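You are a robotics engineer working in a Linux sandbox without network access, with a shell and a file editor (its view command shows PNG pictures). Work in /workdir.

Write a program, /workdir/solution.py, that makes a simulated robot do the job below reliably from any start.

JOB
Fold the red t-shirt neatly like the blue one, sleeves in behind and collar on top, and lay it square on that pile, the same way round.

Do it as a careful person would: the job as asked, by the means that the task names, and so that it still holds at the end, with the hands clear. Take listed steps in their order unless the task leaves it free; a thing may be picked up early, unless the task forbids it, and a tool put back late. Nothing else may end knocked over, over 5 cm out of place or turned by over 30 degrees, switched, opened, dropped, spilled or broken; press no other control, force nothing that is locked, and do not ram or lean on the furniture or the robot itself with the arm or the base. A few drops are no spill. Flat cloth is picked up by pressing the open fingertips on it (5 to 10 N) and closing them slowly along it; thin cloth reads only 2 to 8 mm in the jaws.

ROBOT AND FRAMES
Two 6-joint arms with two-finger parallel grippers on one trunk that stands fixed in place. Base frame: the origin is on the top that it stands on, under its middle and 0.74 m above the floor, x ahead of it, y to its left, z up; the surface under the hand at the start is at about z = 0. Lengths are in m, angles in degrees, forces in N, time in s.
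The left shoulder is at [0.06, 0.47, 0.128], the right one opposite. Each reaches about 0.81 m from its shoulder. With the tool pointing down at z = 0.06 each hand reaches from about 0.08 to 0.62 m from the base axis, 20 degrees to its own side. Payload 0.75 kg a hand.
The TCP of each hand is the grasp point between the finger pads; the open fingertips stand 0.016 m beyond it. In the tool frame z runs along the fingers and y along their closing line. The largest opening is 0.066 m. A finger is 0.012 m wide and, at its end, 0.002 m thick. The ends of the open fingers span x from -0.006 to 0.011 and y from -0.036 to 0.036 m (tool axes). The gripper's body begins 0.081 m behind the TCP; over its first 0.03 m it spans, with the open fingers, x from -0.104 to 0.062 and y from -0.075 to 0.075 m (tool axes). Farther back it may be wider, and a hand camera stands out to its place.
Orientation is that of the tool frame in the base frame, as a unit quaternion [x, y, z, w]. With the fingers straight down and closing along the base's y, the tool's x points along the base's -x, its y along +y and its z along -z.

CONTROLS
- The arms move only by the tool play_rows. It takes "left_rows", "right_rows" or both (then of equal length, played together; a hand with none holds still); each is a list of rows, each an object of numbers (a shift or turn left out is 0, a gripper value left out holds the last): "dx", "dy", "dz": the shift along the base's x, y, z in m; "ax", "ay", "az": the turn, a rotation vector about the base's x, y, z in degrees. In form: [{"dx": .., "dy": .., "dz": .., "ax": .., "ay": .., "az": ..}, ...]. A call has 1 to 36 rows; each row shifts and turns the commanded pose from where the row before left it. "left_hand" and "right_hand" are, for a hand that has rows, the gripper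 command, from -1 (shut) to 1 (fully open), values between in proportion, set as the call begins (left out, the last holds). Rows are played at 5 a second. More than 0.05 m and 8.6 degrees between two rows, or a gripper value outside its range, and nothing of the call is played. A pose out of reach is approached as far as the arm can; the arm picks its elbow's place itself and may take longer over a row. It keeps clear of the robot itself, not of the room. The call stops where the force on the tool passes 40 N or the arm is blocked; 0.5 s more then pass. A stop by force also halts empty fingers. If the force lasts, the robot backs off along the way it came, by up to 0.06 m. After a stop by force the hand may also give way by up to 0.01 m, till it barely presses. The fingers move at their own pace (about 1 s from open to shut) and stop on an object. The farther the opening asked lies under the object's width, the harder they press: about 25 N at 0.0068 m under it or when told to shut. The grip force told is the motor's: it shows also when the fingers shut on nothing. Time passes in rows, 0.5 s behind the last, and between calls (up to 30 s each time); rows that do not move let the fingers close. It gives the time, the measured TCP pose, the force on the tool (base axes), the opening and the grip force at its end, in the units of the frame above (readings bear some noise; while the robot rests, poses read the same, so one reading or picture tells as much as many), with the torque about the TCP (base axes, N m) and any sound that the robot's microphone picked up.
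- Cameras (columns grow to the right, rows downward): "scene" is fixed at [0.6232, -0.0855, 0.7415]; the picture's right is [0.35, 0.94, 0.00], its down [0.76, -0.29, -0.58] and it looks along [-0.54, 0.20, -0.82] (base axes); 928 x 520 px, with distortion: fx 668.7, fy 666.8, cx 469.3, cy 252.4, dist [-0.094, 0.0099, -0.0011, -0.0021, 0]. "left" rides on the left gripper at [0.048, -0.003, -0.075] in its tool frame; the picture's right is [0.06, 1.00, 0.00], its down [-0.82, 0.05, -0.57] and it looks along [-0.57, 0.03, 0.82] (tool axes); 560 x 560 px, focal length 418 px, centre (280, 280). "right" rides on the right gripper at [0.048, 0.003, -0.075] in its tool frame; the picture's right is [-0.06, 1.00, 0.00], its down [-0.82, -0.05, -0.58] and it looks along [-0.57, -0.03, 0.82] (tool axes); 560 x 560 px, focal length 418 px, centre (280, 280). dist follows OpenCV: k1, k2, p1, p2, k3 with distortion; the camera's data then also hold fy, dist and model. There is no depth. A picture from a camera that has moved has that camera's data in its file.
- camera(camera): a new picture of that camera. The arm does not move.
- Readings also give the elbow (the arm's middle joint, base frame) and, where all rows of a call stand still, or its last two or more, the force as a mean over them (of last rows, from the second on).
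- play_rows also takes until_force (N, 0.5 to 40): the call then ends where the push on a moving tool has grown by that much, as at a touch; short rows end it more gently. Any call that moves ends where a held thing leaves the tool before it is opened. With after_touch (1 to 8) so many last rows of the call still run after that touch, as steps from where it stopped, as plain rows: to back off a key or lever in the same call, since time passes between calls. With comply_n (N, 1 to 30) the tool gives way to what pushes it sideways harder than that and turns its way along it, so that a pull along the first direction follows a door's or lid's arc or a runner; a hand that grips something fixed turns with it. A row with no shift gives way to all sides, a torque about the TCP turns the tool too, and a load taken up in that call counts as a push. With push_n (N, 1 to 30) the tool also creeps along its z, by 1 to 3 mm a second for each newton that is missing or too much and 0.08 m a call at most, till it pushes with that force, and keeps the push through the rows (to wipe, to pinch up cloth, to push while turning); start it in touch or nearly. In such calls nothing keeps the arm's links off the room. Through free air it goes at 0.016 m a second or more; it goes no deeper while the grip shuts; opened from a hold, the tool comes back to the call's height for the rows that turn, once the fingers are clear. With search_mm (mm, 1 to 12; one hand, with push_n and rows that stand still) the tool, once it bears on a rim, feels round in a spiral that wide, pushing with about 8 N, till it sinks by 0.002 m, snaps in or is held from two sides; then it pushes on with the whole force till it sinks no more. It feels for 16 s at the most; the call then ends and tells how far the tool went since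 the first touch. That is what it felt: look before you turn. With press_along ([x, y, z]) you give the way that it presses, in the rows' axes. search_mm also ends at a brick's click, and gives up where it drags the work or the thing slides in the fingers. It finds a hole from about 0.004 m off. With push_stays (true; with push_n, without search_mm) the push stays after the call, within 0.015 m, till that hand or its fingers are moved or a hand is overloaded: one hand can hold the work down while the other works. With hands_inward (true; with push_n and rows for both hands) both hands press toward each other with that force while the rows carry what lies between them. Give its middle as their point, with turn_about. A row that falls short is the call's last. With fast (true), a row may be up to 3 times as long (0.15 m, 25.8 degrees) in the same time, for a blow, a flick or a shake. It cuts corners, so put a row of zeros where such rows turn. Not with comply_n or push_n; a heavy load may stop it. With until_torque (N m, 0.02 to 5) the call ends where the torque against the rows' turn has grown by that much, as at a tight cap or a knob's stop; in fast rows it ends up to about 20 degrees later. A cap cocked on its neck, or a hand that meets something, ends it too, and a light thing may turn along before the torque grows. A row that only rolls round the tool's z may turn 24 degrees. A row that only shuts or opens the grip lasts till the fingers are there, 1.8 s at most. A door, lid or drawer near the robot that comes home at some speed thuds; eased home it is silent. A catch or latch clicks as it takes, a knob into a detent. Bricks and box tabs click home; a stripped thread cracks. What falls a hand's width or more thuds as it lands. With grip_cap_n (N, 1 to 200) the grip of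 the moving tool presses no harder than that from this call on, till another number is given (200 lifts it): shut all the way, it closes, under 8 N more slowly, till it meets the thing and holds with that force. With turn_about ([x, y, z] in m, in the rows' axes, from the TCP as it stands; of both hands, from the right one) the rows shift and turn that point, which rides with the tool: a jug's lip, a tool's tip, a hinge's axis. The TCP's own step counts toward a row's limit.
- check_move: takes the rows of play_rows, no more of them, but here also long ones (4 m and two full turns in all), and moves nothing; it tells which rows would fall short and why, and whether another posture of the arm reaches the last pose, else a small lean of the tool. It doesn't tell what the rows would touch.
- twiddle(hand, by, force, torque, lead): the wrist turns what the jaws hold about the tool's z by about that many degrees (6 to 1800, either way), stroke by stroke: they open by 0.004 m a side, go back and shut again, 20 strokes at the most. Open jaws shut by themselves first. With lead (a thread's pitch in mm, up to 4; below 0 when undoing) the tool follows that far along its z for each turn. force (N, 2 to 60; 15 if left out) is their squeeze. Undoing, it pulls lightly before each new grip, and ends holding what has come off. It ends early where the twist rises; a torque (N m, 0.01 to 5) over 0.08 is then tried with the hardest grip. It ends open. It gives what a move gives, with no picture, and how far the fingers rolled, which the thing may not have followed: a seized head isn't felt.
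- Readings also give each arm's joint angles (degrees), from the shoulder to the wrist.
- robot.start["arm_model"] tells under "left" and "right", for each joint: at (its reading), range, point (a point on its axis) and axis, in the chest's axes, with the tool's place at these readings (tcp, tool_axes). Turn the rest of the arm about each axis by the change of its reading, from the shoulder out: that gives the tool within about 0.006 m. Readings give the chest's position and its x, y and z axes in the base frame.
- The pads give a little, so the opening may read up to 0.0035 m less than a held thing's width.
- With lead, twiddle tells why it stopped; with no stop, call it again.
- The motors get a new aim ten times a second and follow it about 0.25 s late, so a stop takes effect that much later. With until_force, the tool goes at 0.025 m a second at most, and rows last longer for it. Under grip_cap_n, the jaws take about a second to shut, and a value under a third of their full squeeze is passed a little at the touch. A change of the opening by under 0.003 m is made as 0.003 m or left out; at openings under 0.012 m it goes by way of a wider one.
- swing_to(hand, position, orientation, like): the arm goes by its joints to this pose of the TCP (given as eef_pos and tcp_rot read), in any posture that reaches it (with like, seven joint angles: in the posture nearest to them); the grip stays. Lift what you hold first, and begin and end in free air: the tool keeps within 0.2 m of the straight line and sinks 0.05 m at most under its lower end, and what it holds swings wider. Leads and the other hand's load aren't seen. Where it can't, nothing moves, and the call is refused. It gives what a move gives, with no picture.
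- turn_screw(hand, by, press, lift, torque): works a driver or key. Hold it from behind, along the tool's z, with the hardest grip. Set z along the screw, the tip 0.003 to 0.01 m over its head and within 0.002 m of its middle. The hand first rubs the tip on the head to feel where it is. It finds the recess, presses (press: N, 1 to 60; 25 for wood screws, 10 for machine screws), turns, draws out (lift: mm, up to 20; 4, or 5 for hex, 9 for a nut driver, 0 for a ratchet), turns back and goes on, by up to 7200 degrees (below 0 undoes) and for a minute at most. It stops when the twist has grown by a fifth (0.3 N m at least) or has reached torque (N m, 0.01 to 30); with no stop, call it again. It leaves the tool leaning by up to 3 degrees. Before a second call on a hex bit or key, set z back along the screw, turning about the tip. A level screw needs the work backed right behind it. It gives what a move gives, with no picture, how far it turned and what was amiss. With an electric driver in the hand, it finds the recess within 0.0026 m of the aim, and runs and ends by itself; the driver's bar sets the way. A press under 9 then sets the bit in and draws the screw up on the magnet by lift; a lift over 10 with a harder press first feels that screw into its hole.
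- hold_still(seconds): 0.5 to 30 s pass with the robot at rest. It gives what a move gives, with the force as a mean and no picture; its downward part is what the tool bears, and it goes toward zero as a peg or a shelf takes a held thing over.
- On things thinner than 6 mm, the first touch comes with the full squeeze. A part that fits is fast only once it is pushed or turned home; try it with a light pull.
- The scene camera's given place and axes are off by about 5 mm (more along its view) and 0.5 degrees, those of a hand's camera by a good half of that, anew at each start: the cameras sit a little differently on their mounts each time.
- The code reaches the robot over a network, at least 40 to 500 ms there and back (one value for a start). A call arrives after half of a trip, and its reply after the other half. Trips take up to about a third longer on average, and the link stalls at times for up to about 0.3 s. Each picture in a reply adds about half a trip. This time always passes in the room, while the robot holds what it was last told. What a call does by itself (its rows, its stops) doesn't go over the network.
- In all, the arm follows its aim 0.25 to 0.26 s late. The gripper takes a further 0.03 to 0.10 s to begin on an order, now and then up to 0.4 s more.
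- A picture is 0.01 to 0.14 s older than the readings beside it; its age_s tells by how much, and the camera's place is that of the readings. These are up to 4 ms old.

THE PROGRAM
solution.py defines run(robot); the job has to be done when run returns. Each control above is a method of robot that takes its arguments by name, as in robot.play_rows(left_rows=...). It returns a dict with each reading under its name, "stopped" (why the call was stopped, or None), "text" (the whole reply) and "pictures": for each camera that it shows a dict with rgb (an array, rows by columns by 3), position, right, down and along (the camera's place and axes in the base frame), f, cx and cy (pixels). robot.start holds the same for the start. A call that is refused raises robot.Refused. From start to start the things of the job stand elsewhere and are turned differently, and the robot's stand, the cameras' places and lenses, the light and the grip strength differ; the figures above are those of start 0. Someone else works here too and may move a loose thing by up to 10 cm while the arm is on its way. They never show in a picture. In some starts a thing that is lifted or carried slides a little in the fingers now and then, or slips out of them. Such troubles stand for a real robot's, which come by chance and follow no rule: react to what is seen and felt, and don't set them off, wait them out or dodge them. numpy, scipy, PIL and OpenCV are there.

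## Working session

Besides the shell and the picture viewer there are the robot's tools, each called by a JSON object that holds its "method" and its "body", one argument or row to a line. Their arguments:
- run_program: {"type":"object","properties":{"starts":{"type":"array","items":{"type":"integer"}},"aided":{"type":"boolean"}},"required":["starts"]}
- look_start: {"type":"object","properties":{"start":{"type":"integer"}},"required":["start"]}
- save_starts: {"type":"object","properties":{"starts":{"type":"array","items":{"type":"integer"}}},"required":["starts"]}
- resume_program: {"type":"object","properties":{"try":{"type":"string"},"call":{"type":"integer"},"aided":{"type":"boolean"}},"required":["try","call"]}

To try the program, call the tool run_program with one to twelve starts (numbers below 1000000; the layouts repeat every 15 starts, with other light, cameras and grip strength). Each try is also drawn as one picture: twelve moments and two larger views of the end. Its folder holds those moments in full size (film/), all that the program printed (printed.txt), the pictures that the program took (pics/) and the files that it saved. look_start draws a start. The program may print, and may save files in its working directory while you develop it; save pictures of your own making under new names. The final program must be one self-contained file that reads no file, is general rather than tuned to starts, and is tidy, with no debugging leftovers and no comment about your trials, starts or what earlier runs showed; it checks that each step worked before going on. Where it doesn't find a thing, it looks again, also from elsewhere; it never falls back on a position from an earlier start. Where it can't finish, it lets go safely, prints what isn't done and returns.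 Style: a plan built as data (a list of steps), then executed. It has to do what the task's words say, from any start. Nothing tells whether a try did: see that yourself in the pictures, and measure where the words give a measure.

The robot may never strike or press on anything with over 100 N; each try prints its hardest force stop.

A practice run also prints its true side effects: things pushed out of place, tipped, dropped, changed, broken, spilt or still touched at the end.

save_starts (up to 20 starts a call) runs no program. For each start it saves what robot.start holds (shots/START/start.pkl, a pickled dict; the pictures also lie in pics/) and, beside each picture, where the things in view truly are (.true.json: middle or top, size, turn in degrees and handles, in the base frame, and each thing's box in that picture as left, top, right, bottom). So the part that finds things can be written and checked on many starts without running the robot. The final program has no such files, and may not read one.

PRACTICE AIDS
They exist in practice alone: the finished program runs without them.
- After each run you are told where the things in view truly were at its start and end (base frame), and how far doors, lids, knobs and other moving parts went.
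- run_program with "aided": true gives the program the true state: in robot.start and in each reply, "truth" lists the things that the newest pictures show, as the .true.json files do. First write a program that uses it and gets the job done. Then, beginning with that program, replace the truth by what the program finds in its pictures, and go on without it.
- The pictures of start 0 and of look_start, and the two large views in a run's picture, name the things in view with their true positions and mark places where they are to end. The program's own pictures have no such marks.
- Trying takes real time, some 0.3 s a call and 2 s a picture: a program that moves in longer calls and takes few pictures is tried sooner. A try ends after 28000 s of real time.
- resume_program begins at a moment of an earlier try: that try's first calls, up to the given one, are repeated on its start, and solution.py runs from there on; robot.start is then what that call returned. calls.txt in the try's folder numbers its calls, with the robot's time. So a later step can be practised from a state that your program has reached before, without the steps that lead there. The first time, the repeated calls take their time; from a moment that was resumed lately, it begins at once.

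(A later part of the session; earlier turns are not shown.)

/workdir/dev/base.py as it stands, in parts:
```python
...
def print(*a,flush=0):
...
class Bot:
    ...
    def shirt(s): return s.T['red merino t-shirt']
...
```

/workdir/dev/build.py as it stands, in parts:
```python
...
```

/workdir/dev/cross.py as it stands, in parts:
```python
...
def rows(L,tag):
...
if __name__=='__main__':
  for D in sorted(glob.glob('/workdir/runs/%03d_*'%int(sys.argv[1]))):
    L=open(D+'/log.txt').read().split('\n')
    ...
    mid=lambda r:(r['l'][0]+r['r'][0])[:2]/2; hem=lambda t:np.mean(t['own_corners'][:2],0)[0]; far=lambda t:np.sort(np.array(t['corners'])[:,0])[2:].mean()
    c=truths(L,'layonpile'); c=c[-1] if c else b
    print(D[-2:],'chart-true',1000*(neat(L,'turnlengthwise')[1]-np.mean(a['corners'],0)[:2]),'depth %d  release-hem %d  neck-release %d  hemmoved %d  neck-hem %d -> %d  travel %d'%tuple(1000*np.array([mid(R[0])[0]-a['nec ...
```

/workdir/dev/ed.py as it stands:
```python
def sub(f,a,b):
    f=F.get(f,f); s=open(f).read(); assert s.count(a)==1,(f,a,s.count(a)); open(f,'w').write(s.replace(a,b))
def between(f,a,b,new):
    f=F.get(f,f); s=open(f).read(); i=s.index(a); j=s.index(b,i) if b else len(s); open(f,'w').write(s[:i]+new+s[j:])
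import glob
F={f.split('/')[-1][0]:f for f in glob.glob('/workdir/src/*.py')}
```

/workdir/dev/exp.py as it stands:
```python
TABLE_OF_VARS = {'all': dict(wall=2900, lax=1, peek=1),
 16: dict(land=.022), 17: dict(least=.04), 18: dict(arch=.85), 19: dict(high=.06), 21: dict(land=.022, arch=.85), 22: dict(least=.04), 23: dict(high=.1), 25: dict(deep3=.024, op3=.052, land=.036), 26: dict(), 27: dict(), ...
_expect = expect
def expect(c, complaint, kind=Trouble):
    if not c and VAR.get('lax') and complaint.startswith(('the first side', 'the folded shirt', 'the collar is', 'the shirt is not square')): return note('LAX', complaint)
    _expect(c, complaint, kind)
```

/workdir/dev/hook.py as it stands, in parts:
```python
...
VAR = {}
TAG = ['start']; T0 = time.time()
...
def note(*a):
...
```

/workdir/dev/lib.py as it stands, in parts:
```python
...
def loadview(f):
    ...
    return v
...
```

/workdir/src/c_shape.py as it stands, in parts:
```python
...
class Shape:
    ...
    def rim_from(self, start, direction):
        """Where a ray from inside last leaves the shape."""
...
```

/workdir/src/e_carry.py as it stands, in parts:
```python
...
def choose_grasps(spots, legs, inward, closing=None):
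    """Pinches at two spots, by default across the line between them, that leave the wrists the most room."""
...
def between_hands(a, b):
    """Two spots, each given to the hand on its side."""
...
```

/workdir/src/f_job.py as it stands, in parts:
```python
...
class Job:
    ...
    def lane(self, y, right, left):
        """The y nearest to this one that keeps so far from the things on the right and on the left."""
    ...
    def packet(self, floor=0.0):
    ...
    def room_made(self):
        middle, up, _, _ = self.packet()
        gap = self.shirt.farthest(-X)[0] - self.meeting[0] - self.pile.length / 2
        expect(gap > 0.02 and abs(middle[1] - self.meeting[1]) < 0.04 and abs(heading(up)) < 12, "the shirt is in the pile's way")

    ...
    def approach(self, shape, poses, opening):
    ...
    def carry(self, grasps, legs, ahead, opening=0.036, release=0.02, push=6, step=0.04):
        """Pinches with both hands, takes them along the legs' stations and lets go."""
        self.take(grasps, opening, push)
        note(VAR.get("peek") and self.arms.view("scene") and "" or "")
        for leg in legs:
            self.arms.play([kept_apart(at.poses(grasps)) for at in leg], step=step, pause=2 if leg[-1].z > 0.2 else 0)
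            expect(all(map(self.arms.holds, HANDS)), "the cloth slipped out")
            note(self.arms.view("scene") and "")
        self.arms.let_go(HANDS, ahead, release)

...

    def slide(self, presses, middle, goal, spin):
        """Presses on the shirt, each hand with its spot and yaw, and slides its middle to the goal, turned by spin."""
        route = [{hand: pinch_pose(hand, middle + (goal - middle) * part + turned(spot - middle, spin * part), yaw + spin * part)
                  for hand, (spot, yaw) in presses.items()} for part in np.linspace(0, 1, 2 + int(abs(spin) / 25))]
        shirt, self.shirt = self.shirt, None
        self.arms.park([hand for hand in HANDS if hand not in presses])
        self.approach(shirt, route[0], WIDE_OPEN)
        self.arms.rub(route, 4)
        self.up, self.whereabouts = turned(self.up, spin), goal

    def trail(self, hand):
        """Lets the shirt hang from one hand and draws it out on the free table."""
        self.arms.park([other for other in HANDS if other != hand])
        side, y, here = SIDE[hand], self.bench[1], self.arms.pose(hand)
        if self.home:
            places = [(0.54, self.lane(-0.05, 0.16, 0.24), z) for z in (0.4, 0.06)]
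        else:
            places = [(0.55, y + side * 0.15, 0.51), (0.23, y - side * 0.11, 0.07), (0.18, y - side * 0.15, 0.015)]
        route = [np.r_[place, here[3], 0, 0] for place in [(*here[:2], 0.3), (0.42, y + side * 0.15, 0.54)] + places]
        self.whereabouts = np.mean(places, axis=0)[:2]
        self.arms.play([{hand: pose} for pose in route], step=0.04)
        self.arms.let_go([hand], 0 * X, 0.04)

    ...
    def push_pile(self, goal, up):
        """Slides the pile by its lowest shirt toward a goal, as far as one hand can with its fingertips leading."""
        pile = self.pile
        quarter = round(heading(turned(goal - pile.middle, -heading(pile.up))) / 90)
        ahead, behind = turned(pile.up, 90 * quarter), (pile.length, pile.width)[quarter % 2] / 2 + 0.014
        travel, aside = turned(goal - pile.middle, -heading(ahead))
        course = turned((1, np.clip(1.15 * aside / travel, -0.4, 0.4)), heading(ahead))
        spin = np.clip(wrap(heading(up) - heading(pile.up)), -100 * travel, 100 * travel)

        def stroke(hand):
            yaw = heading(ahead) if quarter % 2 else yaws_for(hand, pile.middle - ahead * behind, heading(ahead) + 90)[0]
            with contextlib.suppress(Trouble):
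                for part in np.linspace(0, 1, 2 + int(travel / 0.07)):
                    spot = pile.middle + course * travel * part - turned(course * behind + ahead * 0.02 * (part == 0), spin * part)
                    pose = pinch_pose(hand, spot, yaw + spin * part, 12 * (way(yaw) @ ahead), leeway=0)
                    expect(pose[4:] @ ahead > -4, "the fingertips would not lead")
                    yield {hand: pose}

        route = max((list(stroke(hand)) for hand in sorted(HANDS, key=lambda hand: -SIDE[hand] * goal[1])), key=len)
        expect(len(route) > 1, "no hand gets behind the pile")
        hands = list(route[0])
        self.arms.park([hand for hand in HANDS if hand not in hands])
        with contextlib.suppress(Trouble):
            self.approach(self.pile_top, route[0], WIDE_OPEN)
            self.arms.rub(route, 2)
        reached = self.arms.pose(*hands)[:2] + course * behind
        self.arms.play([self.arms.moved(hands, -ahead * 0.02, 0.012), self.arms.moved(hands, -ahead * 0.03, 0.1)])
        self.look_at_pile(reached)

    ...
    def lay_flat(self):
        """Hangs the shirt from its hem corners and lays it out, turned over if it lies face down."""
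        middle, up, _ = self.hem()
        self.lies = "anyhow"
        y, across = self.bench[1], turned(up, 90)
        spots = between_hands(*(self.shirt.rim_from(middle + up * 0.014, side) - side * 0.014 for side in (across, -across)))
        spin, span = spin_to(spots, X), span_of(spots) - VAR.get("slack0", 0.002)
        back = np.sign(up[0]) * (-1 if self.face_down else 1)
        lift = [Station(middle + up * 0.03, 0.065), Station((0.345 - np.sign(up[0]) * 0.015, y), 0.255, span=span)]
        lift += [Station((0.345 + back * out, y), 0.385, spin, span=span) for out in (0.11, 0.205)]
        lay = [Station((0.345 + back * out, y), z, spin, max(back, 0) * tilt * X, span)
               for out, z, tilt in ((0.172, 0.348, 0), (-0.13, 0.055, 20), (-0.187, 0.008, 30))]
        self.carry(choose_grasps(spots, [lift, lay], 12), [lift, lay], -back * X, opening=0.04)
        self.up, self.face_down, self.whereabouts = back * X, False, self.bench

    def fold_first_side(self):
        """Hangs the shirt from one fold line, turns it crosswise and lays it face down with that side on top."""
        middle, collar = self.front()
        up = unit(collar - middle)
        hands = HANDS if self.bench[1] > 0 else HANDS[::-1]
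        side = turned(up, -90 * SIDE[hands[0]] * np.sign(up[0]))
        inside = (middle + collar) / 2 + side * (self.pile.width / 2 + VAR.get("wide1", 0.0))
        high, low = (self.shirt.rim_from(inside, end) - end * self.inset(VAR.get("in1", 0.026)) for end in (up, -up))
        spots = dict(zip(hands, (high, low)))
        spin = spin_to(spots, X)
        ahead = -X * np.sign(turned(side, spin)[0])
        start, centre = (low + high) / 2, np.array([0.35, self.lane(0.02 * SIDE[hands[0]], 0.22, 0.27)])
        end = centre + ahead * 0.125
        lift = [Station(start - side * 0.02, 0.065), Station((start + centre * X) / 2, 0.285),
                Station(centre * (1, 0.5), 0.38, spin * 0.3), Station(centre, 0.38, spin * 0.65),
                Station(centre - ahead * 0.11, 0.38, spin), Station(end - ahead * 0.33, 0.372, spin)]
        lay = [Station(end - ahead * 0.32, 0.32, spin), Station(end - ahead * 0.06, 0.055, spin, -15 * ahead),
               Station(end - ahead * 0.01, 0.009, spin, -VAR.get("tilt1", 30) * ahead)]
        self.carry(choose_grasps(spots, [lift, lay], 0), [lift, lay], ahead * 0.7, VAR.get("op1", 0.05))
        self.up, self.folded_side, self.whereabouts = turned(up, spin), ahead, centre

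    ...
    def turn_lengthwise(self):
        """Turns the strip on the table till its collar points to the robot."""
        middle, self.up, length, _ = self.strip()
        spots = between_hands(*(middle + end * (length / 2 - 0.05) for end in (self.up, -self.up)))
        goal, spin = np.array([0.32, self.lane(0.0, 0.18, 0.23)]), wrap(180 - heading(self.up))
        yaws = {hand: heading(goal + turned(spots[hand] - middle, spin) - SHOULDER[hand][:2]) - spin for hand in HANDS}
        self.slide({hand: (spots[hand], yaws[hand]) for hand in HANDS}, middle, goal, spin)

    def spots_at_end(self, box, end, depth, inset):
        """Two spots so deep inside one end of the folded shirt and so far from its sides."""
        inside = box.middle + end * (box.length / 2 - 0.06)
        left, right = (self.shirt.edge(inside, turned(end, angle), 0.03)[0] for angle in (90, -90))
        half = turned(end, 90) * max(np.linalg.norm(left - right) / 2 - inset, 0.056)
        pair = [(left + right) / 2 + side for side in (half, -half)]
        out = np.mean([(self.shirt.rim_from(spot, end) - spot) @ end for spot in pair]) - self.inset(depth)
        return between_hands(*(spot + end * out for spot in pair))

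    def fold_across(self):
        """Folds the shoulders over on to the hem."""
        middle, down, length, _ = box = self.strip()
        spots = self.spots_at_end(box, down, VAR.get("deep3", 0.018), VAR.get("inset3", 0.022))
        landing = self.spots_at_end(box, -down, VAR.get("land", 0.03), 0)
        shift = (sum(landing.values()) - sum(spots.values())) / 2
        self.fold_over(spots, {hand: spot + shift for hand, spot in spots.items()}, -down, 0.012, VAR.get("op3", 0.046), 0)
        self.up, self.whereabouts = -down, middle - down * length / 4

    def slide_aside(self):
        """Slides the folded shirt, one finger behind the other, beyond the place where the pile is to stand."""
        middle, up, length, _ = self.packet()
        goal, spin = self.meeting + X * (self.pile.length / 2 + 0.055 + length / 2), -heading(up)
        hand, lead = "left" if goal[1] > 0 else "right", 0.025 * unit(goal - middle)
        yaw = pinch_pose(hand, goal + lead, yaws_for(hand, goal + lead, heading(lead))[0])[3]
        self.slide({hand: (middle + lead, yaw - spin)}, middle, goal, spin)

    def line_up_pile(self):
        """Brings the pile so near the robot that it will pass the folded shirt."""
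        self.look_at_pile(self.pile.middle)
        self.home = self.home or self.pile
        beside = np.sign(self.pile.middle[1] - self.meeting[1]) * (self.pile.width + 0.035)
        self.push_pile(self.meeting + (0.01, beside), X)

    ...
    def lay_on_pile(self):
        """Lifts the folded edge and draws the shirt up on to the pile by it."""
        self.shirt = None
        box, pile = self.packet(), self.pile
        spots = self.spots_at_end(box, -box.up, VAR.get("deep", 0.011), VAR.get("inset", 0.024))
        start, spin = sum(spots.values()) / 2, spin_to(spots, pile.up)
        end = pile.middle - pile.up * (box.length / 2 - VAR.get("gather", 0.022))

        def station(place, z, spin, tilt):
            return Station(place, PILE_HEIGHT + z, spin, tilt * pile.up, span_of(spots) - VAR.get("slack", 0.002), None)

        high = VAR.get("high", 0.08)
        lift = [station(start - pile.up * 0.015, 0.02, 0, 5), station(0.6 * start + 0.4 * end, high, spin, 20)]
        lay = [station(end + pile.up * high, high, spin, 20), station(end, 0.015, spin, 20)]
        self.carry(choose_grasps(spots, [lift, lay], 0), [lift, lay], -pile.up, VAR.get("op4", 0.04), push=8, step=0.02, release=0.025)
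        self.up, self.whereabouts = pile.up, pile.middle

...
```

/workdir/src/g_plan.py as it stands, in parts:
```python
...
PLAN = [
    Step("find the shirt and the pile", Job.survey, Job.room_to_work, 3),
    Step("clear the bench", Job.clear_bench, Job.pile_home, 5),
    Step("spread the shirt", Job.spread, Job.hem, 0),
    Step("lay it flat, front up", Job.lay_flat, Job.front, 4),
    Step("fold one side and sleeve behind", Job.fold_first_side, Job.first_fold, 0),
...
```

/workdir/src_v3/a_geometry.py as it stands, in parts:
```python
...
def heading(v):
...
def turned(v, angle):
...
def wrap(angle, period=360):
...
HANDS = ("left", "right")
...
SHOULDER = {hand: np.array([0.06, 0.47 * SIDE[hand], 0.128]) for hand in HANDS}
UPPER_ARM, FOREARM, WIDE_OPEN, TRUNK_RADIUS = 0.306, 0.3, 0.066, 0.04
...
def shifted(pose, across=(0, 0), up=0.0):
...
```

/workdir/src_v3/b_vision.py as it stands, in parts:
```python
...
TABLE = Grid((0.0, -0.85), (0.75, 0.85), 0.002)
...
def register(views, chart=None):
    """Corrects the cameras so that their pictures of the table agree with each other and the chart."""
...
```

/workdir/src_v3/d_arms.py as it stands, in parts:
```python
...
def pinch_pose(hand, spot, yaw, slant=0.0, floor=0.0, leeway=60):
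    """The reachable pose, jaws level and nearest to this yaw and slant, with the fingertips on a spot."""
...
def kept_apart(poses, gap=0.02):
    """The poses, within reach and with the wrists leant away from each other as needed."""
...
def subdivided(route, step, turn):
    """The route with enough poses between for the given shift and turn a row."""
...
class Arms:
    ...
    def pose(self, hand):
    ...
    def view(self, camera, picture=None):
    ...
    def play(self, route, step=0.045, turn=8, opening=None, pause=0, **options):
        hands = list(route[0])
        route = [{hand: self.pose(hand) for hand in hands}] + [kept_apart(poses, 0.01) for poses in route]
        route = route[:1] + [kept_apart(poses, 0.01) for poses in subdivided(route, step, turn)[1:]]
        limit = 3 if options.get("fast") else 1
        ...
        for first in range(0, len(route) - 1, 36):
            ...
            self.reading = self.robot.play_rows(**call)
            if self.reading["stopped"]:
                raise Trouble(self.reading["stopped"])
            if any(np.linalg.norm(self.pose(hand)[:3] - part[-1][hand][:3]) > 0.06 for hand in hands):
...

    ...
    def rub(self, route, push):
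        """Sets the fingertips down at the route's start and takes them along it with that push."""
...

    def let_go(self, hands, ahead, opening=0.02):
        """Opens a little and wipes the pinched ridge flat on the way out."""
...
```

```bash
cd /workdir/dev; cat > t2.py <<'E'
from lib import *
import re
np.set_printoptions(precision=0)
for D in sorted(glob.glob('/workdir/runs/014_*')):
    if D[-2:] not in sys.argv[1].split(','): continue
    L=open(D+'/log.txt').read().split('\n'); o=[]
    for a,b in zip(L,L[1:]):
        if ' slabs ' in a and ' pile (' in b and 'return' not in a:
            f=lambda l:np.array(re.search(r'\(\[([^\]]*)\]',l).group(1).split(),float); o.append(1000*(f(b)-f(a)))
    print(D[-2:],'pile err',*o)
    grain,cover=np.zeros((2,*TABLE.shape),np.float32)
    fs=sorted(glob.glob(D+'/shot_*.pkl')); i=0; first=True; far=[]; last=None
    while i<len(fs):
        f=fs[i]; i+=1
        if 'scene' in f or 'return' in f: continue
        v=[loadview(f)]
        if 'near' in f:
            t=register(v,grain/np.maximum(cover,1))
            tag=v[0].name.split('near')[1][:7]
            print('' if tag==last else '\n    '+tag,v[0].cam[0],t[0],v[0].fix[3:]*1000,np.degrees(v[0].fix[:3]),end=''); last=tag; continue
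        if 'left' in f and i<len(fs) and '_%03d_right'%(int(v[0].name[:3])+1) in fs[i]: v.append(loadview(fs[i])); i+=1
        if first: v.append(loadview(fs[i]))
        for w,t in zip(v,register(v,None if first else grain/np.maximum(cover,1))):
            if t>=20: g=w.grain()*(cover<4); grain+=g; cover+=g!=0; far.append((w.cam,w.fix[3:]*1000))
        first=False
    print('\n    far',*[(h,np.mean([x for c,x in far if c==h],0),np.std([x for c,x in far if c==h],0)) for h in HANDS])
E
(timeout 500 python3 t2.py 17,18 > /tmp/a.txt &  timeout 500 python3 t2.py 22,29 > /tmp/b.txt; wait); cat /tmp/a.txt /tmp/b.txt | sed 's/array//g; s/\. / /g; s/\.\]/]/g; s/  */ /g'
```

```text
17 pile err [-2 -5] [-2 -1] [-4 -3]

 spread l 36 [0 1 0] [ 1 0 -1] r 0 [0 0 0] [0 0 0]
 layflat l 52 [-0 -1 3] [-1 0 -1] r 14 [-1 -1 -1] [-1 -1 -1]
 foldfir l 0 [0 0 0] [0 0 0] r 0 [0 0 0] [0 0 0]
 foldsec l 17 [-1 -1 2] [-0 1 -1] r 17 [-1 4 -3] [-1 -3 -1]
 turnlen l 7 [-1 3 1] [-0 1 -1] r 13 [-1 2 -3] [-0 -2 -0]
 foldacr l 39 [-1 1 0] [ 0 -0 -0] r 22 [-4 4 1] [ 0 -1 0]
 slideas r 17 [-0 4 -3] [-1 -3 -1]
 lineupp r 0 [0 0 0] [0 0 0]
 fetchpi r 0 [0 0 0] [0 0 0]
 layonpi l 28 [ 1 -1 3] [-0 0 -1] r 0 [0 0 0] [0 0 0]
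 far ('left', ([-2., 2., 3]), ([1., 1., 1])) ('right', ([-1., 3., 0]), ([1., 2., 2]))
18 pile err [-7 2] [-6 3] [-6 3]

 spread l 27 [ 0 3 -3] [ 1 -1 -2] r 0 [0 0 0] [0 0 0]
 layflat l 53 [-2 2 -3] [ 0 0 -3] r 0 [0 0 0] [0 0 0]
 foldfir l 0 [0 0 0] [0 0 0] r 0 [0 0 0] [0 0 0]
 foldsec l 13 [-1 2 -3] [ 0 0 -3] r 16 [-6 2 -1] [ 1 -0 3]
 turnlen l 13 [ 1 -0 -2] [ 0 1 -2] r 16 [-4 2 1] [1 0 3]
 foldacr l 42 [ 1 5 -3] [ 1 -1 -2] r 19 [-4 4 0] [ 1 -1 2]
 slideas r 9 [-3 3 2] [-1 1 4]
 lineupp r 85 [-6 2 -2] [ 1 -1 3]
 fetchpi r 46 [-5 4 -1] [ 1 -1 2]
 layonpi l 46 [-1 1 -2] [ 0 -1 -3] r 0 [0 0 0] [0 0 0]
 far ('left', ([ 2., 0., -1]), ([0., 0., 1])) ('right', ([-3., 4., 1]), ([1., 2., 2]))
22 pile err [0 7] [1 5] [1 4] [1 6] [1 3]

 spread l 0 [0 0 0] [0 0 0] r 0 [0 0 0] [0 0 0]
 layflat l 56 [ 4 -4 -5] [ 1 -2 -3] r 0 [0 0 0] [0 0 0]
 foldfir l 0 [0 0 0] [0 0 0] r 0 [0 0 0] [0 0 0]
 foldsec l 0 [0 0 0] [0 0 0] r 0 [0 0 0] [0 0 0]
 turnlen l 16 [ 4 -2 -2] [ 0 -1 -3] r 19 [-0 12 1] [ 3 -1 -5]
 foldacr l 26 [ 5 -0 -3] [ 0 -2 -3] r 0 [0 0 0] [0 0 0]
 slideas r 0 [0 0 0] [0 0 0]
 lineupp r 69 [ 3 1 -2] [ 1 -3 -5] r 16 [0 5 0] [ 4 -1 -4]
 fetchpi r 0 [0 0 0] [0 0 0]
 layonpi l 43 [ 3 -3 -4] [ 1 -3 -3] r 0 [0 0 0] [0 0 0]
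 far ('left', ([ 6., -4., -10]), ([0., 0., 0])) ('right', ([-2., 5., 5]), ([1., 1., 3]))
29 pile err [-1 3] [-2 4] [-1 2] [0 4] [0 2]

 spread l 25 [ 2 -1 -2] [ 0 -0 0] r 0 [0 0 0] [0 0 0]
 layflat l 45 [ 2 -2 -2] [-0 -0 0] r 0 [0 0 0] [0 0 0]
 foldfir l 0 [0 0 0] [0 0 0] r 0 [0 0 0] [0 0 0]
 foldsec l 18 [ 1 -1 -3] [-0 -0 0] r 0 [0 0 0] [0 0 0]
 turnlen l 14 [ 2 3 -2] [-0 0 1] r 0 [0 0 0] [0 0 0]
 foldacr l 32 [ 3 -0 -1] [ 0 -0 0] r 0 [0 0 0] [0 0 0]
 slideas r 0 [0 0 0] [0 0 0]
 lineupp r 0 [0 0 0] [0 0 0] r 18 [-0 8 -2] [ 6 -1 1]
 fetchpi r 0 [0 0 0] [0 0 0]
 layonpi l 32 [ 2 -4 -2] [-0 -0 0] r 0 [0 0 0] [0 0 0]
 far ('left', ([ 2., 1., -7]), ([1., 0., 0])) ('right', ([-1., 2., 10]), ([1., 1., 6]))
```

```bash
cd /workdir/dev; cat > land.py <<'E'
from cross import *
for D in sorted(glob.glob('/workdir/runs/%03d_*'%int(sys.argv[1]))):
    L=open(D+'/log.txt').read().split('\n')
    A=[r for r in rows(L,'layonpile') if len(r)==2]; I=[i for i,r in enumerate(A) if r['l'][2]<15]
    if not I: continue
    hd=lambda r:np.degrees(np.arctan2(-(r['l'][0]-r['r'][0])[0],(r['l'][0]-r['r'][0])[1]))
    N=[float(l[l.index('neat'):].split(']')[1].split()[0]) for l in L if '] layonpile neat' in l]
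    P=[l for l in L if 'fetchpile pile (' in l][-1]; u=np.array(re.findall(r'\[([^\]]*)\]',P)[2].split(),float)
    print(D[-2:],'before %.0f pile %.0f after %.0f |'%(N[0],np.degrees(np.arctan2(u[1],u[0])),N[-1]),' | '.join('h%.0f z%d,%d'%(hd(r),r['l'][0][2]*1000,r['r'][0][2]*1000) for r in A[I[0]:I[-1]+3]),A[I[-1]]['l'][1],A[I[-1]]['r'][1],A[I[-1]]['l'][2],A[I[-1]]['r'][2])
E
python3 land.py 14; python3 top.py 6 320 .24 14:15,21,26:layflat@-1,~scene_foldfirstside@1,foldfirstside,foldsecondside 14:22,29:~scene_layonpile@*
```

```text
15 before -2 pile 6 after 11 | h-4 z9,15 | h5 z98,107 | h7 z71,65 | h7 z69,64 | h5 z132,135 [-83.  25. -33.] [97. 13. 28.] 5.3 2.5
16 before 7 pile 1 after -1 | h6 z9,8 | h-0 z98,109 | h2 z66,66 | h0 z63,60 | h3 z131,134 [-89.  21. -34.] [91. 16. 26.] 5.3 4.8
17 before 1 pile 4 after -1 | h1 z10,14 | h4 z97,107 | h3 z71,64 | h1 z70,61 | h3 z134,136 [-86.  23. -31.] [94. 16. 27.] 6.1 6.4
18 before -4 pile 4 after 1 | h-6 z10,8 | h5 z98,107 | h4 z69,64 | h3 z66,61 | h3 z135,136 [-86.  23. -28.] [94. 17. 27.] 5.3 5.7
19 before -1 pile 9 after 7 | h-4 z6,11 | h9 z80,86 | h9 z69,63 | h7 z68,61 | h8 z132,137 [-81.  25. -27.] [99. 12. 25.] 5.6 5.8
21 before -7 pile 3 after -3 | h-9 z8,7 | h3 z101,104 | h3 z70,68 | h3 z69,66 | h4 z136,133 [-86.  23. -30.] [93. 19. 31.] 6.3 6.0
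22 before -5 pile -4 after -9 | h-5 z14,5 | h-3 z96,106 | h-4 z60,68 | h-4 z59,67 | h-5 z135,136 [-93.  19. -30.] [86. 23. 27.] 6.2 6.5
23 before 2 pile 2 after 1 | h2 z13,9 | h2 z118,127 | h1 z67,66 | h0 z66,61 | h1 z135,134 [-88.  22. -29.] [93. 17. 26.] 5.2 5.6
25 before 1 pile 1 after -6 | h-0 z4,10 | h2 z99,107 | h2 z66,67 | h1 z65,63 | h-0 z133,133 [-89.  22. -33.] [91. 18. 29.] 5.3 5.7
27 before 1 pile 3 after 4 | h-0 z9,8 | h2 z97,107 | h2 z72,65 | h2 z70,60 | h2 z134,133 [-87.  23. -31.] [92. 18. 28.] 5.3 5.9
29 before 1 pile 0 after -6 | h-1 z10,0 | h-0 z97,108 | h-0 z68,65 | h-2 z66,60 | h-0 z135,135 [-90.  21. -33.] [89. 20. 28.] 6.5 7.1
```

View /workdir/pics/m.png

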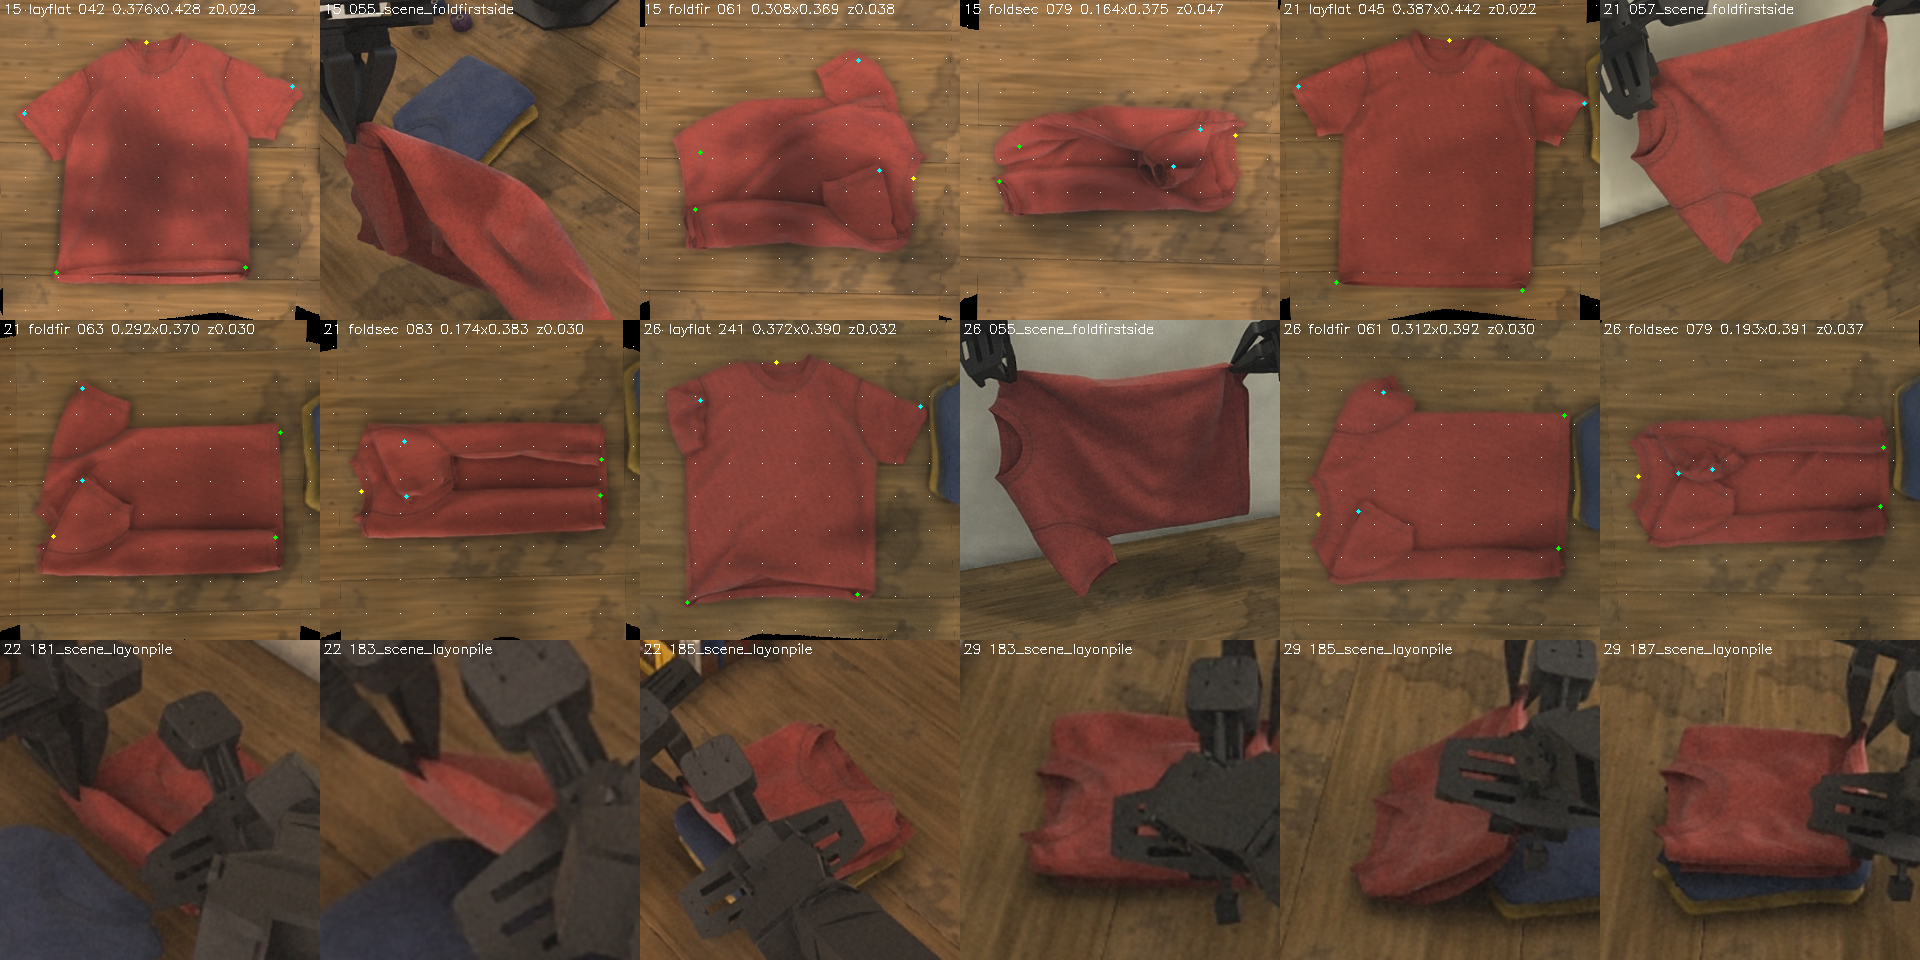

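```bash
cd /workdir; python3 dev/pw.py 14 layflat | sed 's/  */ /g'; python3 dev/pw.py 14 foldfirstside| sed 's/  */ /g'; python3 dev/pw.py 13 foldfirstside 15,26| sed 's/  */ /g'; grep -E " (tips|SETBACK|side1) " runs/014_start26/log.txt | tail -12 | cut -c1-110; grep "slideaside #" runs/014_start26/log.txt | sed -n '4,7p;14,17p' | cut -c1-120
```

```text
15 l z 3 [-90, 0, -13] F 8> 8 w3.2>3.2>3.2 | r z 6 [90, 0, 12] F 8> 4 w2.3>2.1>2.1
16 l z 1 [-90, 1, -14] F10> 9 w3.1>2.9>2.9 | r z 3 [90, 1, 13] F 7> 9 w2.7>2.6>2.6
17 l z 3 [-90, 1, -13] F 9> 7 w3.4>2.9>2.9 | r z 5 [90, 0, 13] F 8> 4 w3.0>2.9>2.9
18 l z 3 [-92, 0, -13] F 8> 7 w3.0>3.0>2.7 | r z 3 [88, 1, 13] F 9> 8 w3.5>3.0>3.0
19 l z 0 [-92, 1, -14] F 6> 8 w2.9>2.7>2.7 | r z 5 [89, 1, 12] F 7> 6 w2.9>2.5>2.5
21 l z 2 [-89, 0, -13] F 8> 9 w3.0>2.7>2.4 | r z 2 [90, 1, 14] F 8> 8 w3.6>3.3>3.3
22 l z 5 [-90, 0, -13] F 6> 7 w3.6>3.3>3.3 | r z 1 [90, 1, 13] F 8> 8 w2.7>2.6>2.7
23 l z 5 [-91, 1, -13] F 9> 6 w3.7>3.7>3.7 | r z 3 [90, 0, 13] F 8> 6 w3.0>3.0>3.0
25 l z 0 [-94, -1, -13] F 8> 7 w3.2>3.2>3.2 | r z 3 [86, 2, 13] F 8> 6 w3.0>3.0>3.0
26 l z 4 [-90, 1, -12] F 8> 6 w2.2>2.0>2.0 | r z 8 [89, 0, 18] F 9> 6 w2.4>2.2>2.2
26 l z 4 [-88, 1, -12] F 8> 6 w2.0>1.8>2.0 | r z12 [87, 2, 31] F 8> 6 w2.0>1.8>1.8
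27 l z 3 [-91, 0, -13] F 9> 6 w3.3>3.3>3.3 | r z 2 [90, 0, 13] F 8> 8 w2.3>2.3>2.3
29 l z 4 [-91, 1, -13] F 9> 8 w3.4>3.1>3.1 | r z-2 [90, 0, 13] F 8> 7 w2.8>2.5>2.8
15 l z 2 [0, 0, -1] F 8> 6 w4.7>4.0>4.0 | r z 3 [191, 28, 6] F 7> 6 w4.4>4.0>4.0
16 l z 3 [-3, 0, -1] F 8> 8 w3.2>3.2>3.1 | r z 7 [188, 21, 4] F 8> 6 w3.7>3.6>3.6
17 l z 5 [-3, 0, 0] F 9> 9 w3.5>3.4>3.4 | r z 1 [188, 25, 4] F 7> 9 w4.5>4.2>4.2
18 l z 3 [-5, 0, -1] F 8> 7 w4.3>4.0>4.0 | r z 2 [180, 7, 1] F 8> 4 w4.5>4.3>4.0
19 l z 2 [-3, 1, 0] F 9> 8 w3.2>3.2>3.2 | r z 2 [187, 27, 4] F 7> 5 w4.5>4.0>4.0
21 l z 9 [-194, 33, -9] F 7> 6 w3.9>3.6>3.6 | r z 5 [-4, 0, 0] F 7> 2 w4.2>3.9>3.9
22 l z 5 [-6, 0, -1] F 8> 6 w4.5>4.3>4.3 | r z 1 [174, 6, 0] F 8> 6 w3.9>3.5>3.5
23 l z 3 [-1, 0, -1] F 8> 8 w4.4>4.1>4.1 | r z 6 [189, 25, 5] F 8> 6 w4.4>4.1>4.1
25 l z 2 [-6, 0, -1] F 7>10 w4.0>3.2>3.2 | r z 8 [184, 28, 3] F 7> 7 w3.7>3.7>3.5
26 l z 1 [-183, 10, -1] F 7> 8 w4.0>3.7>3.7 | r z 3 [2, 0, 0] F 8> 7 w3.5>3.5>3.3
26 l z 1 [-181, 13, -1] F 8> 8 w4.2>3.7>3.7 | r z 4 [-1, 0, 1] F 8> 9 w4.4>4.0>4.0
27 l z 1 [3, 0, -1] F 9>11 w4.0>4.0>4.0 | r z 6 [193, 27, 7] F 6> 6 w4.0>4.0>4.0
29 l z 3 [-6, 0, -1] F 9> 8 w4.3>4.0>4.0 | r z 4 [184, 28, 3] F 6> 6 w4.3>3.7>3.7
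15 l z 0 [0, 0, 0] F 8> 3 w2.7>2.5>2.5 | r z 3 [191, 28, 6] F 7> 6 w3.8>3.6>3.6
26 l z 2 [-177, 9, 0] F 6> 4 w4.0>3.7>3.7 | r z 4 [3, 0, 1] F 8> 8 w4.2>4.0>4.0
[1643] slideaside SETBACK the shirt is in the pile's way 
[1708] slideaside SETBACK the shirt is in the pile's way 
[1781] slideaside SETBACK the shirt is in the pile's way 
[1783] spread tips anyhow 0.190 0.034
[1977] spread SETBACK the hem does not lie straight 
[1979] spread tips drawn out 0.276 0.047
[2149] spread SETBACK the hem does not lie straight 
[2152] spread tips drawn by a tip 0.385 0.042
[2244] spread SETBACK the hem does not lie straight 
[2246] spread tips stretched 0.432 0.076
[2622] foldfirstside side1 [0.216 0.095] [-1.    -0.031] 0.004 waist 0.097 neck 0.114 taper -0.070
[2622] foldsecondside side1 [0.216 0.095] [-1.    -0.031] 0.004 waist 0.097 neck 0.114 taper -0.070
[1593] slideaside #117 t199 l [0.432 0.055 0.01 ] [-77   0   0] e [-1  1  0] F [-2  1  3] w66.0 
[1604] slideaside #118 t200 l [0.432 0.054 0.009] [-77   0   0] e [ 0 -1 -1] F [0 0 5] w66.0 
[1625] slideaside #119 t203 l [0.556 0.061 0.008] [-69   8 -22] e [-6 -7 -1] F [-8  4  6] w66.0 
[1640] slideaside #120 t206 l [0.364 0.18  0.463] [ 80   7 -62] e [ 16   4 -12] F [-1 -1 -2] w66.0 r [ 0.28  -0.116  0.4
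[1659] slideaside #129 t218 l [0.545 0.073 0.01 ] [-31  16  -9] e [1 0 0] F [ 0 -1  1] w66.0 
[1672] slideaside #130 t219 l [0.546 0.072 0.007] [-30  16  -9] e [ 1 -1 -4] F [1 0 5] w65.8 
[1683] slideaside #131 t220 l [0.546 0.071 0.006] [-30  16  -9] e [ 0  0 -1] F [2 0 8] w65.8 
[1694] slideaside #132 t222 l [0.553 0.065 0.007] [-49  13 -16] e [ -7 -10   1] F [ 0 -2  5] w66.0 
```

```bash
cd /workdir/dev; sed -i "s/print('' if tag==last else '\\\\n    '+tag,v\[0\].cam\[0\],t\[0\],v\[0\].fix\[3:\]\*1000,np.degrees(v\[0\].fix\[:3\]),end=''); last=tag; continue/R=Rotation.from_quat(v[0].last[v[0].cam+'_tcp_rot']); t[0]>12 and print(' ',tag[:7],v[0].cam[0],np.degrees(R.inv().apply(v[0].fix[:3])),end=''); continue/; s/far.append((w.cam,w.fix\[3:\]\*1000))/w.cam!='scene' and far.append((w.cam,np.degrees(Rotation.from_quat(w.last[w.cam+'_tcp_rot']).inv().apply(w.fix[:3]))))/; s/if 'scene' in f or 'return' in f: continue/if 'scene' in f or 'return' in f or int(f.split('shot_')[1][:3])>140: continue/" t2.py
(timeout 550 python3 t2.py 15,21,22 > /tmp/a.txt &  timeout 550 python3 t2.py 26,27,29 > /tmp/b.txt; wait); cat /tmp/a.txt /tmp/b.txt | sed 's/array//g; s/\. / /g; s/\.\]/]/g; s/\.,/,/g; s/  */ /g'; python3 top.py 6 320 .24 14:15,26:layflat@0,=left_nearfoldfirst,=right_nearfoldfirst 13:15,26:layflat@0,~scene_foldfirstside@1,foldfirstside
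```

```text
15 pile err [-3 -5] [-4 -5] [-4 -5] [-3 -5] [-4 -2]
 layflat l [-1 -1 1] turnlen l [2 0 1] turnlen r [-3 2 -3] lineupp r [-2 2 -3]
 far ('left', ([1, 1, 1]), ([0, 0, 0])) ('right', ([-1, -3, -2]), ([1, 1, 0]))
21 pile err [ 3 -2] [ 5 -3] [ 4 -3] [ 1 -2] [ 0 -2]
 spread l [ 1 -0 0] foldacr l [ 0 -0 -0]
 far ('left', ([-0, 1, 2]), ([0, 0, 0])) ('right', ([-0, 2, -2]), ([1, 0, 0]))
22 pile err [0 7] [1 5] [1 4] [1 6] [1 3]
 layflat l [-1 1 4] turnlen l [ 0 -1 3] turnlen r [ 3 -0 5] foldacr l [-0 -0 4] lineupp r [ 4 -1 4]
 far ('left', ([ 0, -1, 4]), ([0, 0, 0])) ('right', ([-0, 4, 3]), ([1, 0, 0]))
26 pile err
 layflat l [-2 0 1] foldsec l [-2 -0 0]
 far ('left', ([3, 1, 0]), ([0, 1, 0])) ('right', ([-0, -3, -6]), ([1, 1, 0]))
27 pile err [-2 4] [0 1] [-2 2]
 spread l [-0 -1 -0] layflat l [-1 -0 -1] layflat r [ 0 -1 -1] foldsec r [-0 -1 -1] turnlen l [ 3 -0 -0] turnlen r [ 1 -1 -1] foldacr l [-0 -1 -0] foldacr r [ 0 -0 0] slideas r [-1 -1 -1] fetchpi r [ 2 -1 -0]
 far ('left', ([ 2, 0, -1]), ([0, 0, 0])) ('right', ([ 1, 1, -1]), ([1, 0, 0]))
29 pile err [-1 3] [-2 4] [-1 2] [0 4] [0 2]
 spread l [-0 0 -0] layflat l [-0 -0 -0] foldsec l [-0 -0 -0] turnlen l [ 0 0 -1] foldacr l [-0 0 -0]
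 far ('left', ([-0, 0, -0]), ([0, 0, 0])) ('right', ([ 1, 5, -2]), ([2, 1, 0]))
```

View /workdir/pics/m.png

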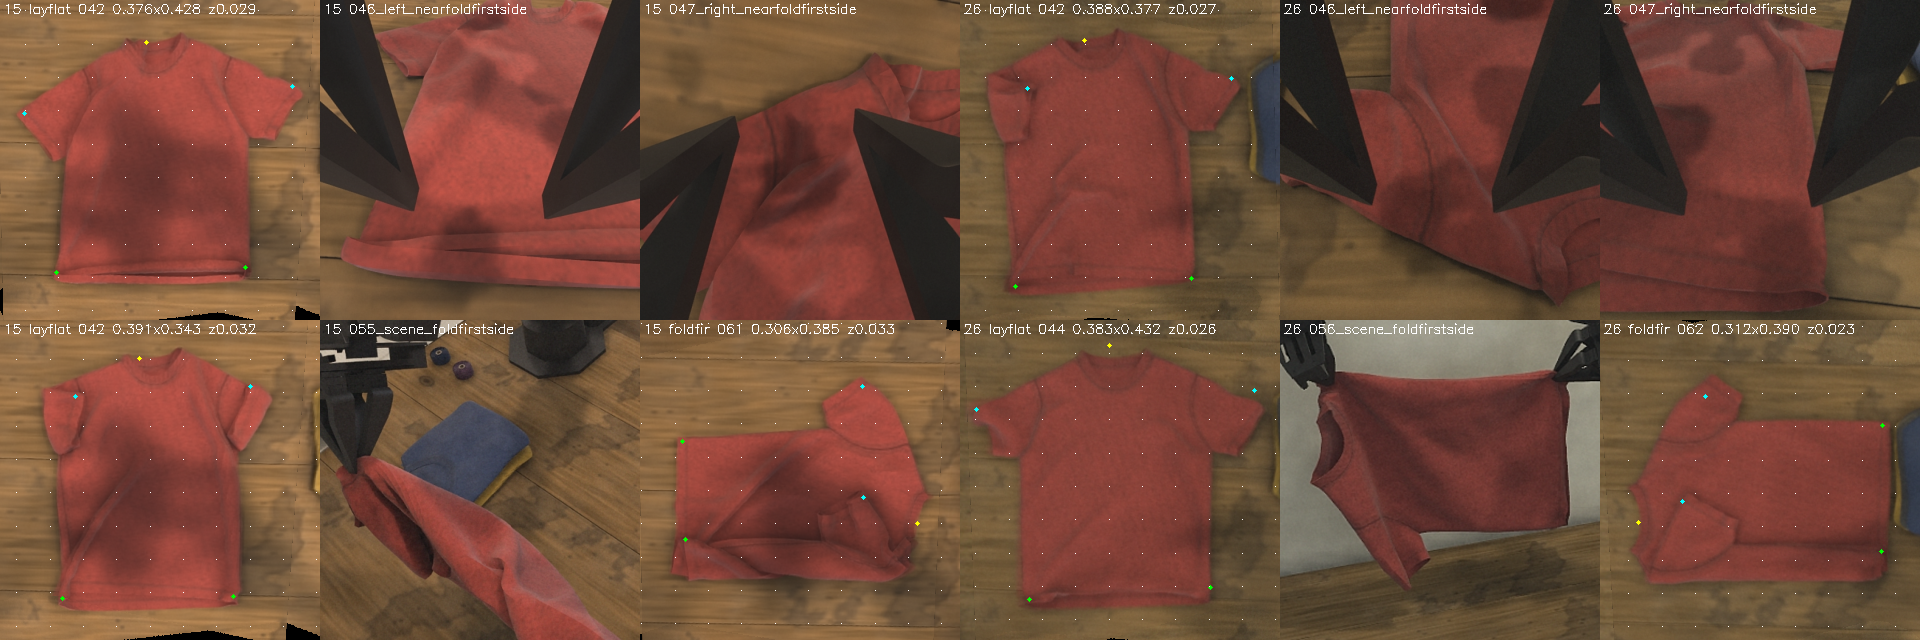

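```bash
cd /workdir; python3 - <<'E'
exec(open('dev/ed.py').read())
# skim instead of rubbing for the pile
sub('d','''            if self.reading["stopped"]:
                raise''','''            if self.reading["stopped"] and "until_force" not in options:
                raise''')
sub('d','''    def let_go(self''','''    def skim(self, route, z):
        """Takes the fingertips along a route just above the table, in short strokes that hold the height."""
        for poses in route[:1] + subdivided(route, 0.03, 8):
            self.play([{hand: shifted(pose, up=z) for hand, pose in poses.items()}], step=0.015, until_force=16)
            behind = max(np.linalg.norm((self.pose(hand) - poses[hand])[:2]) for hand in poses)
            expect(behind < 0.045, "the fingers are stuck")
            z += 0.002 * (behind > 0.015)

    def let_go(self''')
sub('f','            self.arms.rub(route, 2)\n','            self.arms.skim(route, VAR.get("skim", 0.011))\n')
# two-handed slides
between('f','    def slide(self','    def trail','''    def slide(self, middle, apart, goal, spin, opening):
        """Presses on the shirt to both sides of its middle and slides that to the goal, turned by spin."""
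        route = [{} for _ in range(2 + int(abs(spin) / 25))]
        for hand, arm in between_hands(apart, -apart).items():
            yaw = heading(goal + turned(arm, spin) - SHOULDER[hand][:2]) - spin
            for part, poses in zip(np.linspace(0, 1, len(route)), route):
                poses[hand] = pinch_pose(hand, middle + (goal - middle) * part + turned(arm, spin * part), yaw + spin * part)
        route = [kept_apart(poses) for poses in route]
        shirt, self.shirt = self.shirt, None
        self.approach(shirt, route[0], opening)
        self.arms.rub(route, 4)
        self.up, self.whereabouts = turned(self.up, spin), goal

''')
between('f','''        spots = between_hands(*(middle + end * (length / 2 - 0.05)''','    def spots_at_end','''        goal = np.array([0.32, self.lane(0.0, 0.18, 0.23)])
        self.slide(middle, self.up * (length / 2 - 0.05), goal, wrap(180 - heading(self.up)), WIDE_OPEN)

''')
between('f','    def slide_aside','    def line_up_pile','''    def slide_aside(self):
        """Slides the folded shirt beyond the place where the pile is to stand."""
        middle, up, length, _ = self.packet()
        goal = self.meeting + X * (self.pile.length / 2 + 0.055 + length / 2)
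        self.slide(middle, 0.05 * turned(up, 90), goal, -heading(up), 0.02)

''')
sub('f','abs(heading(up)) < 12,','abs(heading(up)) < 12 + 6 * self.misses,')
sub('f','VAR.get("land", 0.03), 0)','VAR.get("land", 0.032), 0.03)')
sub('f','for hand, spot in spots.items()}, -down, 0.012,','for hand, spot in spots.items()}, -down * VAR.get("wipe3", 0.4), 0.012,')
between('f','        high = VAR.get("high", 0.08)','        self.up, self.whereabouts = pile.up','''        high = VAR.get("high", 0.09)
        top = station(0.6 * start + 0.4 * end, high, spin, 20)
        legs = [[station(start - pile.up * 0.005, -0.01, 0, 0)], [station(start - pile.up * 0.02, 0.025, 0.3 * spin, 5)], [top], [top],
                [station(end + pile.up * 0.08, 0.08, spin, 20)], [station(end + pile.up * 0.04, 0.045, spin, 20)], [station(end, 0.015, spin, 20)]]
        self.carry(choose_grasps(spots, legs, 0), legs, -pile.up, VAR.get("op4", 0.04), push=8, step=0.02, release=0.025)
''')
sub('f','''self.shirt.rim_from(middle + up * 0.014, side) - side * 0.014 for side''','''self.shirt.rim_from(middle + up * 0.016, side) - side * 0.015 - up * VAR.get("out0", 0.005) for side''')
sub('f','[lift, lay], -back * X, opening=0.04)','[lift, lay], -back * X, opening=VAR.get("op0", 0.048))')
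sub('f','ahead * 0.7, VAR.get("op1", 0.05))','ahead * 0.7, VAR.get("op1", 0.05), push=VAR.get("push1", 6))')
sub('f','''        note(VAR.get("peek") and self.arms.view("scene") and "" or "")
''','''        note(VAR.get("peek") == TAG[0] and [self.arms.view(c) for c in HANDS] and "" or "")
''')
sub('f','''            note(self.arms.view("scene") and "")
''','''            note(VAR.get("peek") == TAG[0] and [self.arms.view(c) for c in (*HANDS, "scene")] and "" or "")
''')
E
python3 dev/build.py exp.py && python3 dev/fake.py 15 18 21 26 2>&1 | cut -c1-230; grep -E "slideaside #" /tmp/fake/log.txt | sed 's/  */ /g' | awk 'NR%7==3||NR%7==5' | cut -c1-170; sed -n 38,50p runs/014_start15/calls.txt | cut -c1-100
cat > dev/res.py <<'E'
TABLE_OF_VARS = {'all': dict(wall=900, patience=0, peek='foldfirstside', op1=.062, in1=.036, push1=9)}
PLAN[:] = [PLAN[0], PLAN[4]]
E
python3 dev/build.py res.py
```

```text
start 15
  !! layonpile [ 0.011  0.449 45.419 13.817] {'left': array([  0.167,  -0.038,   0.136, -90.   ,  20.   , -29.   ]), 'right': array([ 0.167, -0.162,  0.136, 90.   , 17.451, 22.495])}
  !! layonpile [  0.011   0.553  86.228 140.673] {'left': array([  0.212,   0.084,   0.476,  84.611,   4.055, -67.012]), 'right': array([  0.273,  -0.118,   0.471, -89.05 ,   1.439,  50.928])}
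start 18
start 21
start 26
[1] slideaside #65 t0 l [0.416 0.05 0.01 ] [-47 0 -22] e [0 0 0] F [0 0 0] w20.0 r [ 0.416 -0.05 0.01 ] [33 0 22] e [0 0 0] F [-1 0 0] w20.0 
[1] slideaside #67 t0 l [ 0.545 -0.05 0.01 ] [-47 27 -31] e [0 0 0] F [0 0 0] w20.0 r [ 0.545 -0.15 0.01 ] [33 5 5] e [0 0 0] F [-1 0 0] w20.0 
[3] slideaside #66 t0 l [ 0.416 -0.05 0.01 ] [-47 12 -25] e [0 0 0] F [0 1 0] w20.0 r [ 0.416 -0.15 0.01 ] [33 0 12] e [0 0 0] F [ 0 1 -1] w20.0 
[3] slideaside #68 t0 l [0.303 0.136 0.477] [ 76 8 -72] e [0 0 0] F [0 1 0] w66.0 r [ 0.37 -0.201 0.473] [-83 8 59] e [0 0 0] F [ 0 1 -1] w66.0 
[5] slideaside #67 t0 l [0.545 0.032 0.01 ] [-42 18 -24] e [0 0 0] F [0 0 0] w20.0 r [ 0.545 -0.068 0.01 ] [40 14 19] e [0 0 0] F [ 0 -1 0] w20.0 
[8] slideaside #63 t0 l [0.416 0.132 0.16 ] [-35 0 -14] e [0 0 0] F [1 0 0] w20.0 r [0.416 0.032 0.16 ] [46 10 25] e [0 0 0] F [0 0 0] w20.0 
[8] slideaside #68 t0 l [0.362 0.191 0.474] [ 82 8 -60] e [0 0 0] F [1 0 0] w66.0 r [ 0.311 -0.142 0.476] [-77 8 70] e [0 0 0] F [0 0 0] w66.0 
38 56.0 s camera
39 57.0 s play_rows
40 58.2 s play_rows
41 62.0 s play_rows
42 62.0 s camera
43 62.1 s camera
44 69.8 s play_rows
45 71.1 s play_rows
46 71.1 s camera
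47 71.2 s camera
48 72.5 s play_rows
49 73.6 s play_rows
50 74.8 s play_rows
```

{"method": "resume_program", "body": {
  "try": "014_start15",
  "call": 43
}}

```text
start 15: the program ran to its end; ended at 107 s after 32 calls; force stops 0; side effects: none; picture: runs/015_start15/film.png
truly, at the start (base frame, m): red merino t-shirt middle [0.375, 0.013, 0.023], its own corners (two of the hem, then the upper outer ends) [[0.284, 0.019, 0.002], [0.335, -0.057, 0.015], [0.403, -0.087, 0.011], [0.37, 0.12, 0.001]], the middle of its top edge [0.468, -0.05, 0.015], 24% lying open; folded blue t-shirt middle [0.385, -0.384, 0.03], turned -89.0 degrees; folded yellow t-shirt middle [0.391, -0.378, 0.01], turned -91.0 degrees; bare cloth beam middle [0.225, 0.408, 0.016], turned -90.0 degrees; black reed middle [0.527, 0.408, 0.047], turned -90.0 degrees
truly, at the end (base frame, m): red merino t-shirt middle [0.316, -0.033, 0.007], its own corners (two of the hem, then the upper outer ends) [[0.255, 0.158, 0.028], [0.403, 0.172, 0.002], [0.504, -0.107, 0.001], [0.317, -0.133, 0.013]], the middle of its top edge [0.315, -0.179, 0.006], 70% lying open; folded blue t-shirt middle [0.385, -0.384, 0.03], turned -89.0 degrees; folded yellow t-shirt middle [0.391, -0.378, 0.01], turned -91.0 degrees; bare cloth beam middle [0.225, 0.408, 0.016], turned -90.0 degrees; purple spool middle [0.24, -0.565, 0.011], turned -90.0 degrees
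```

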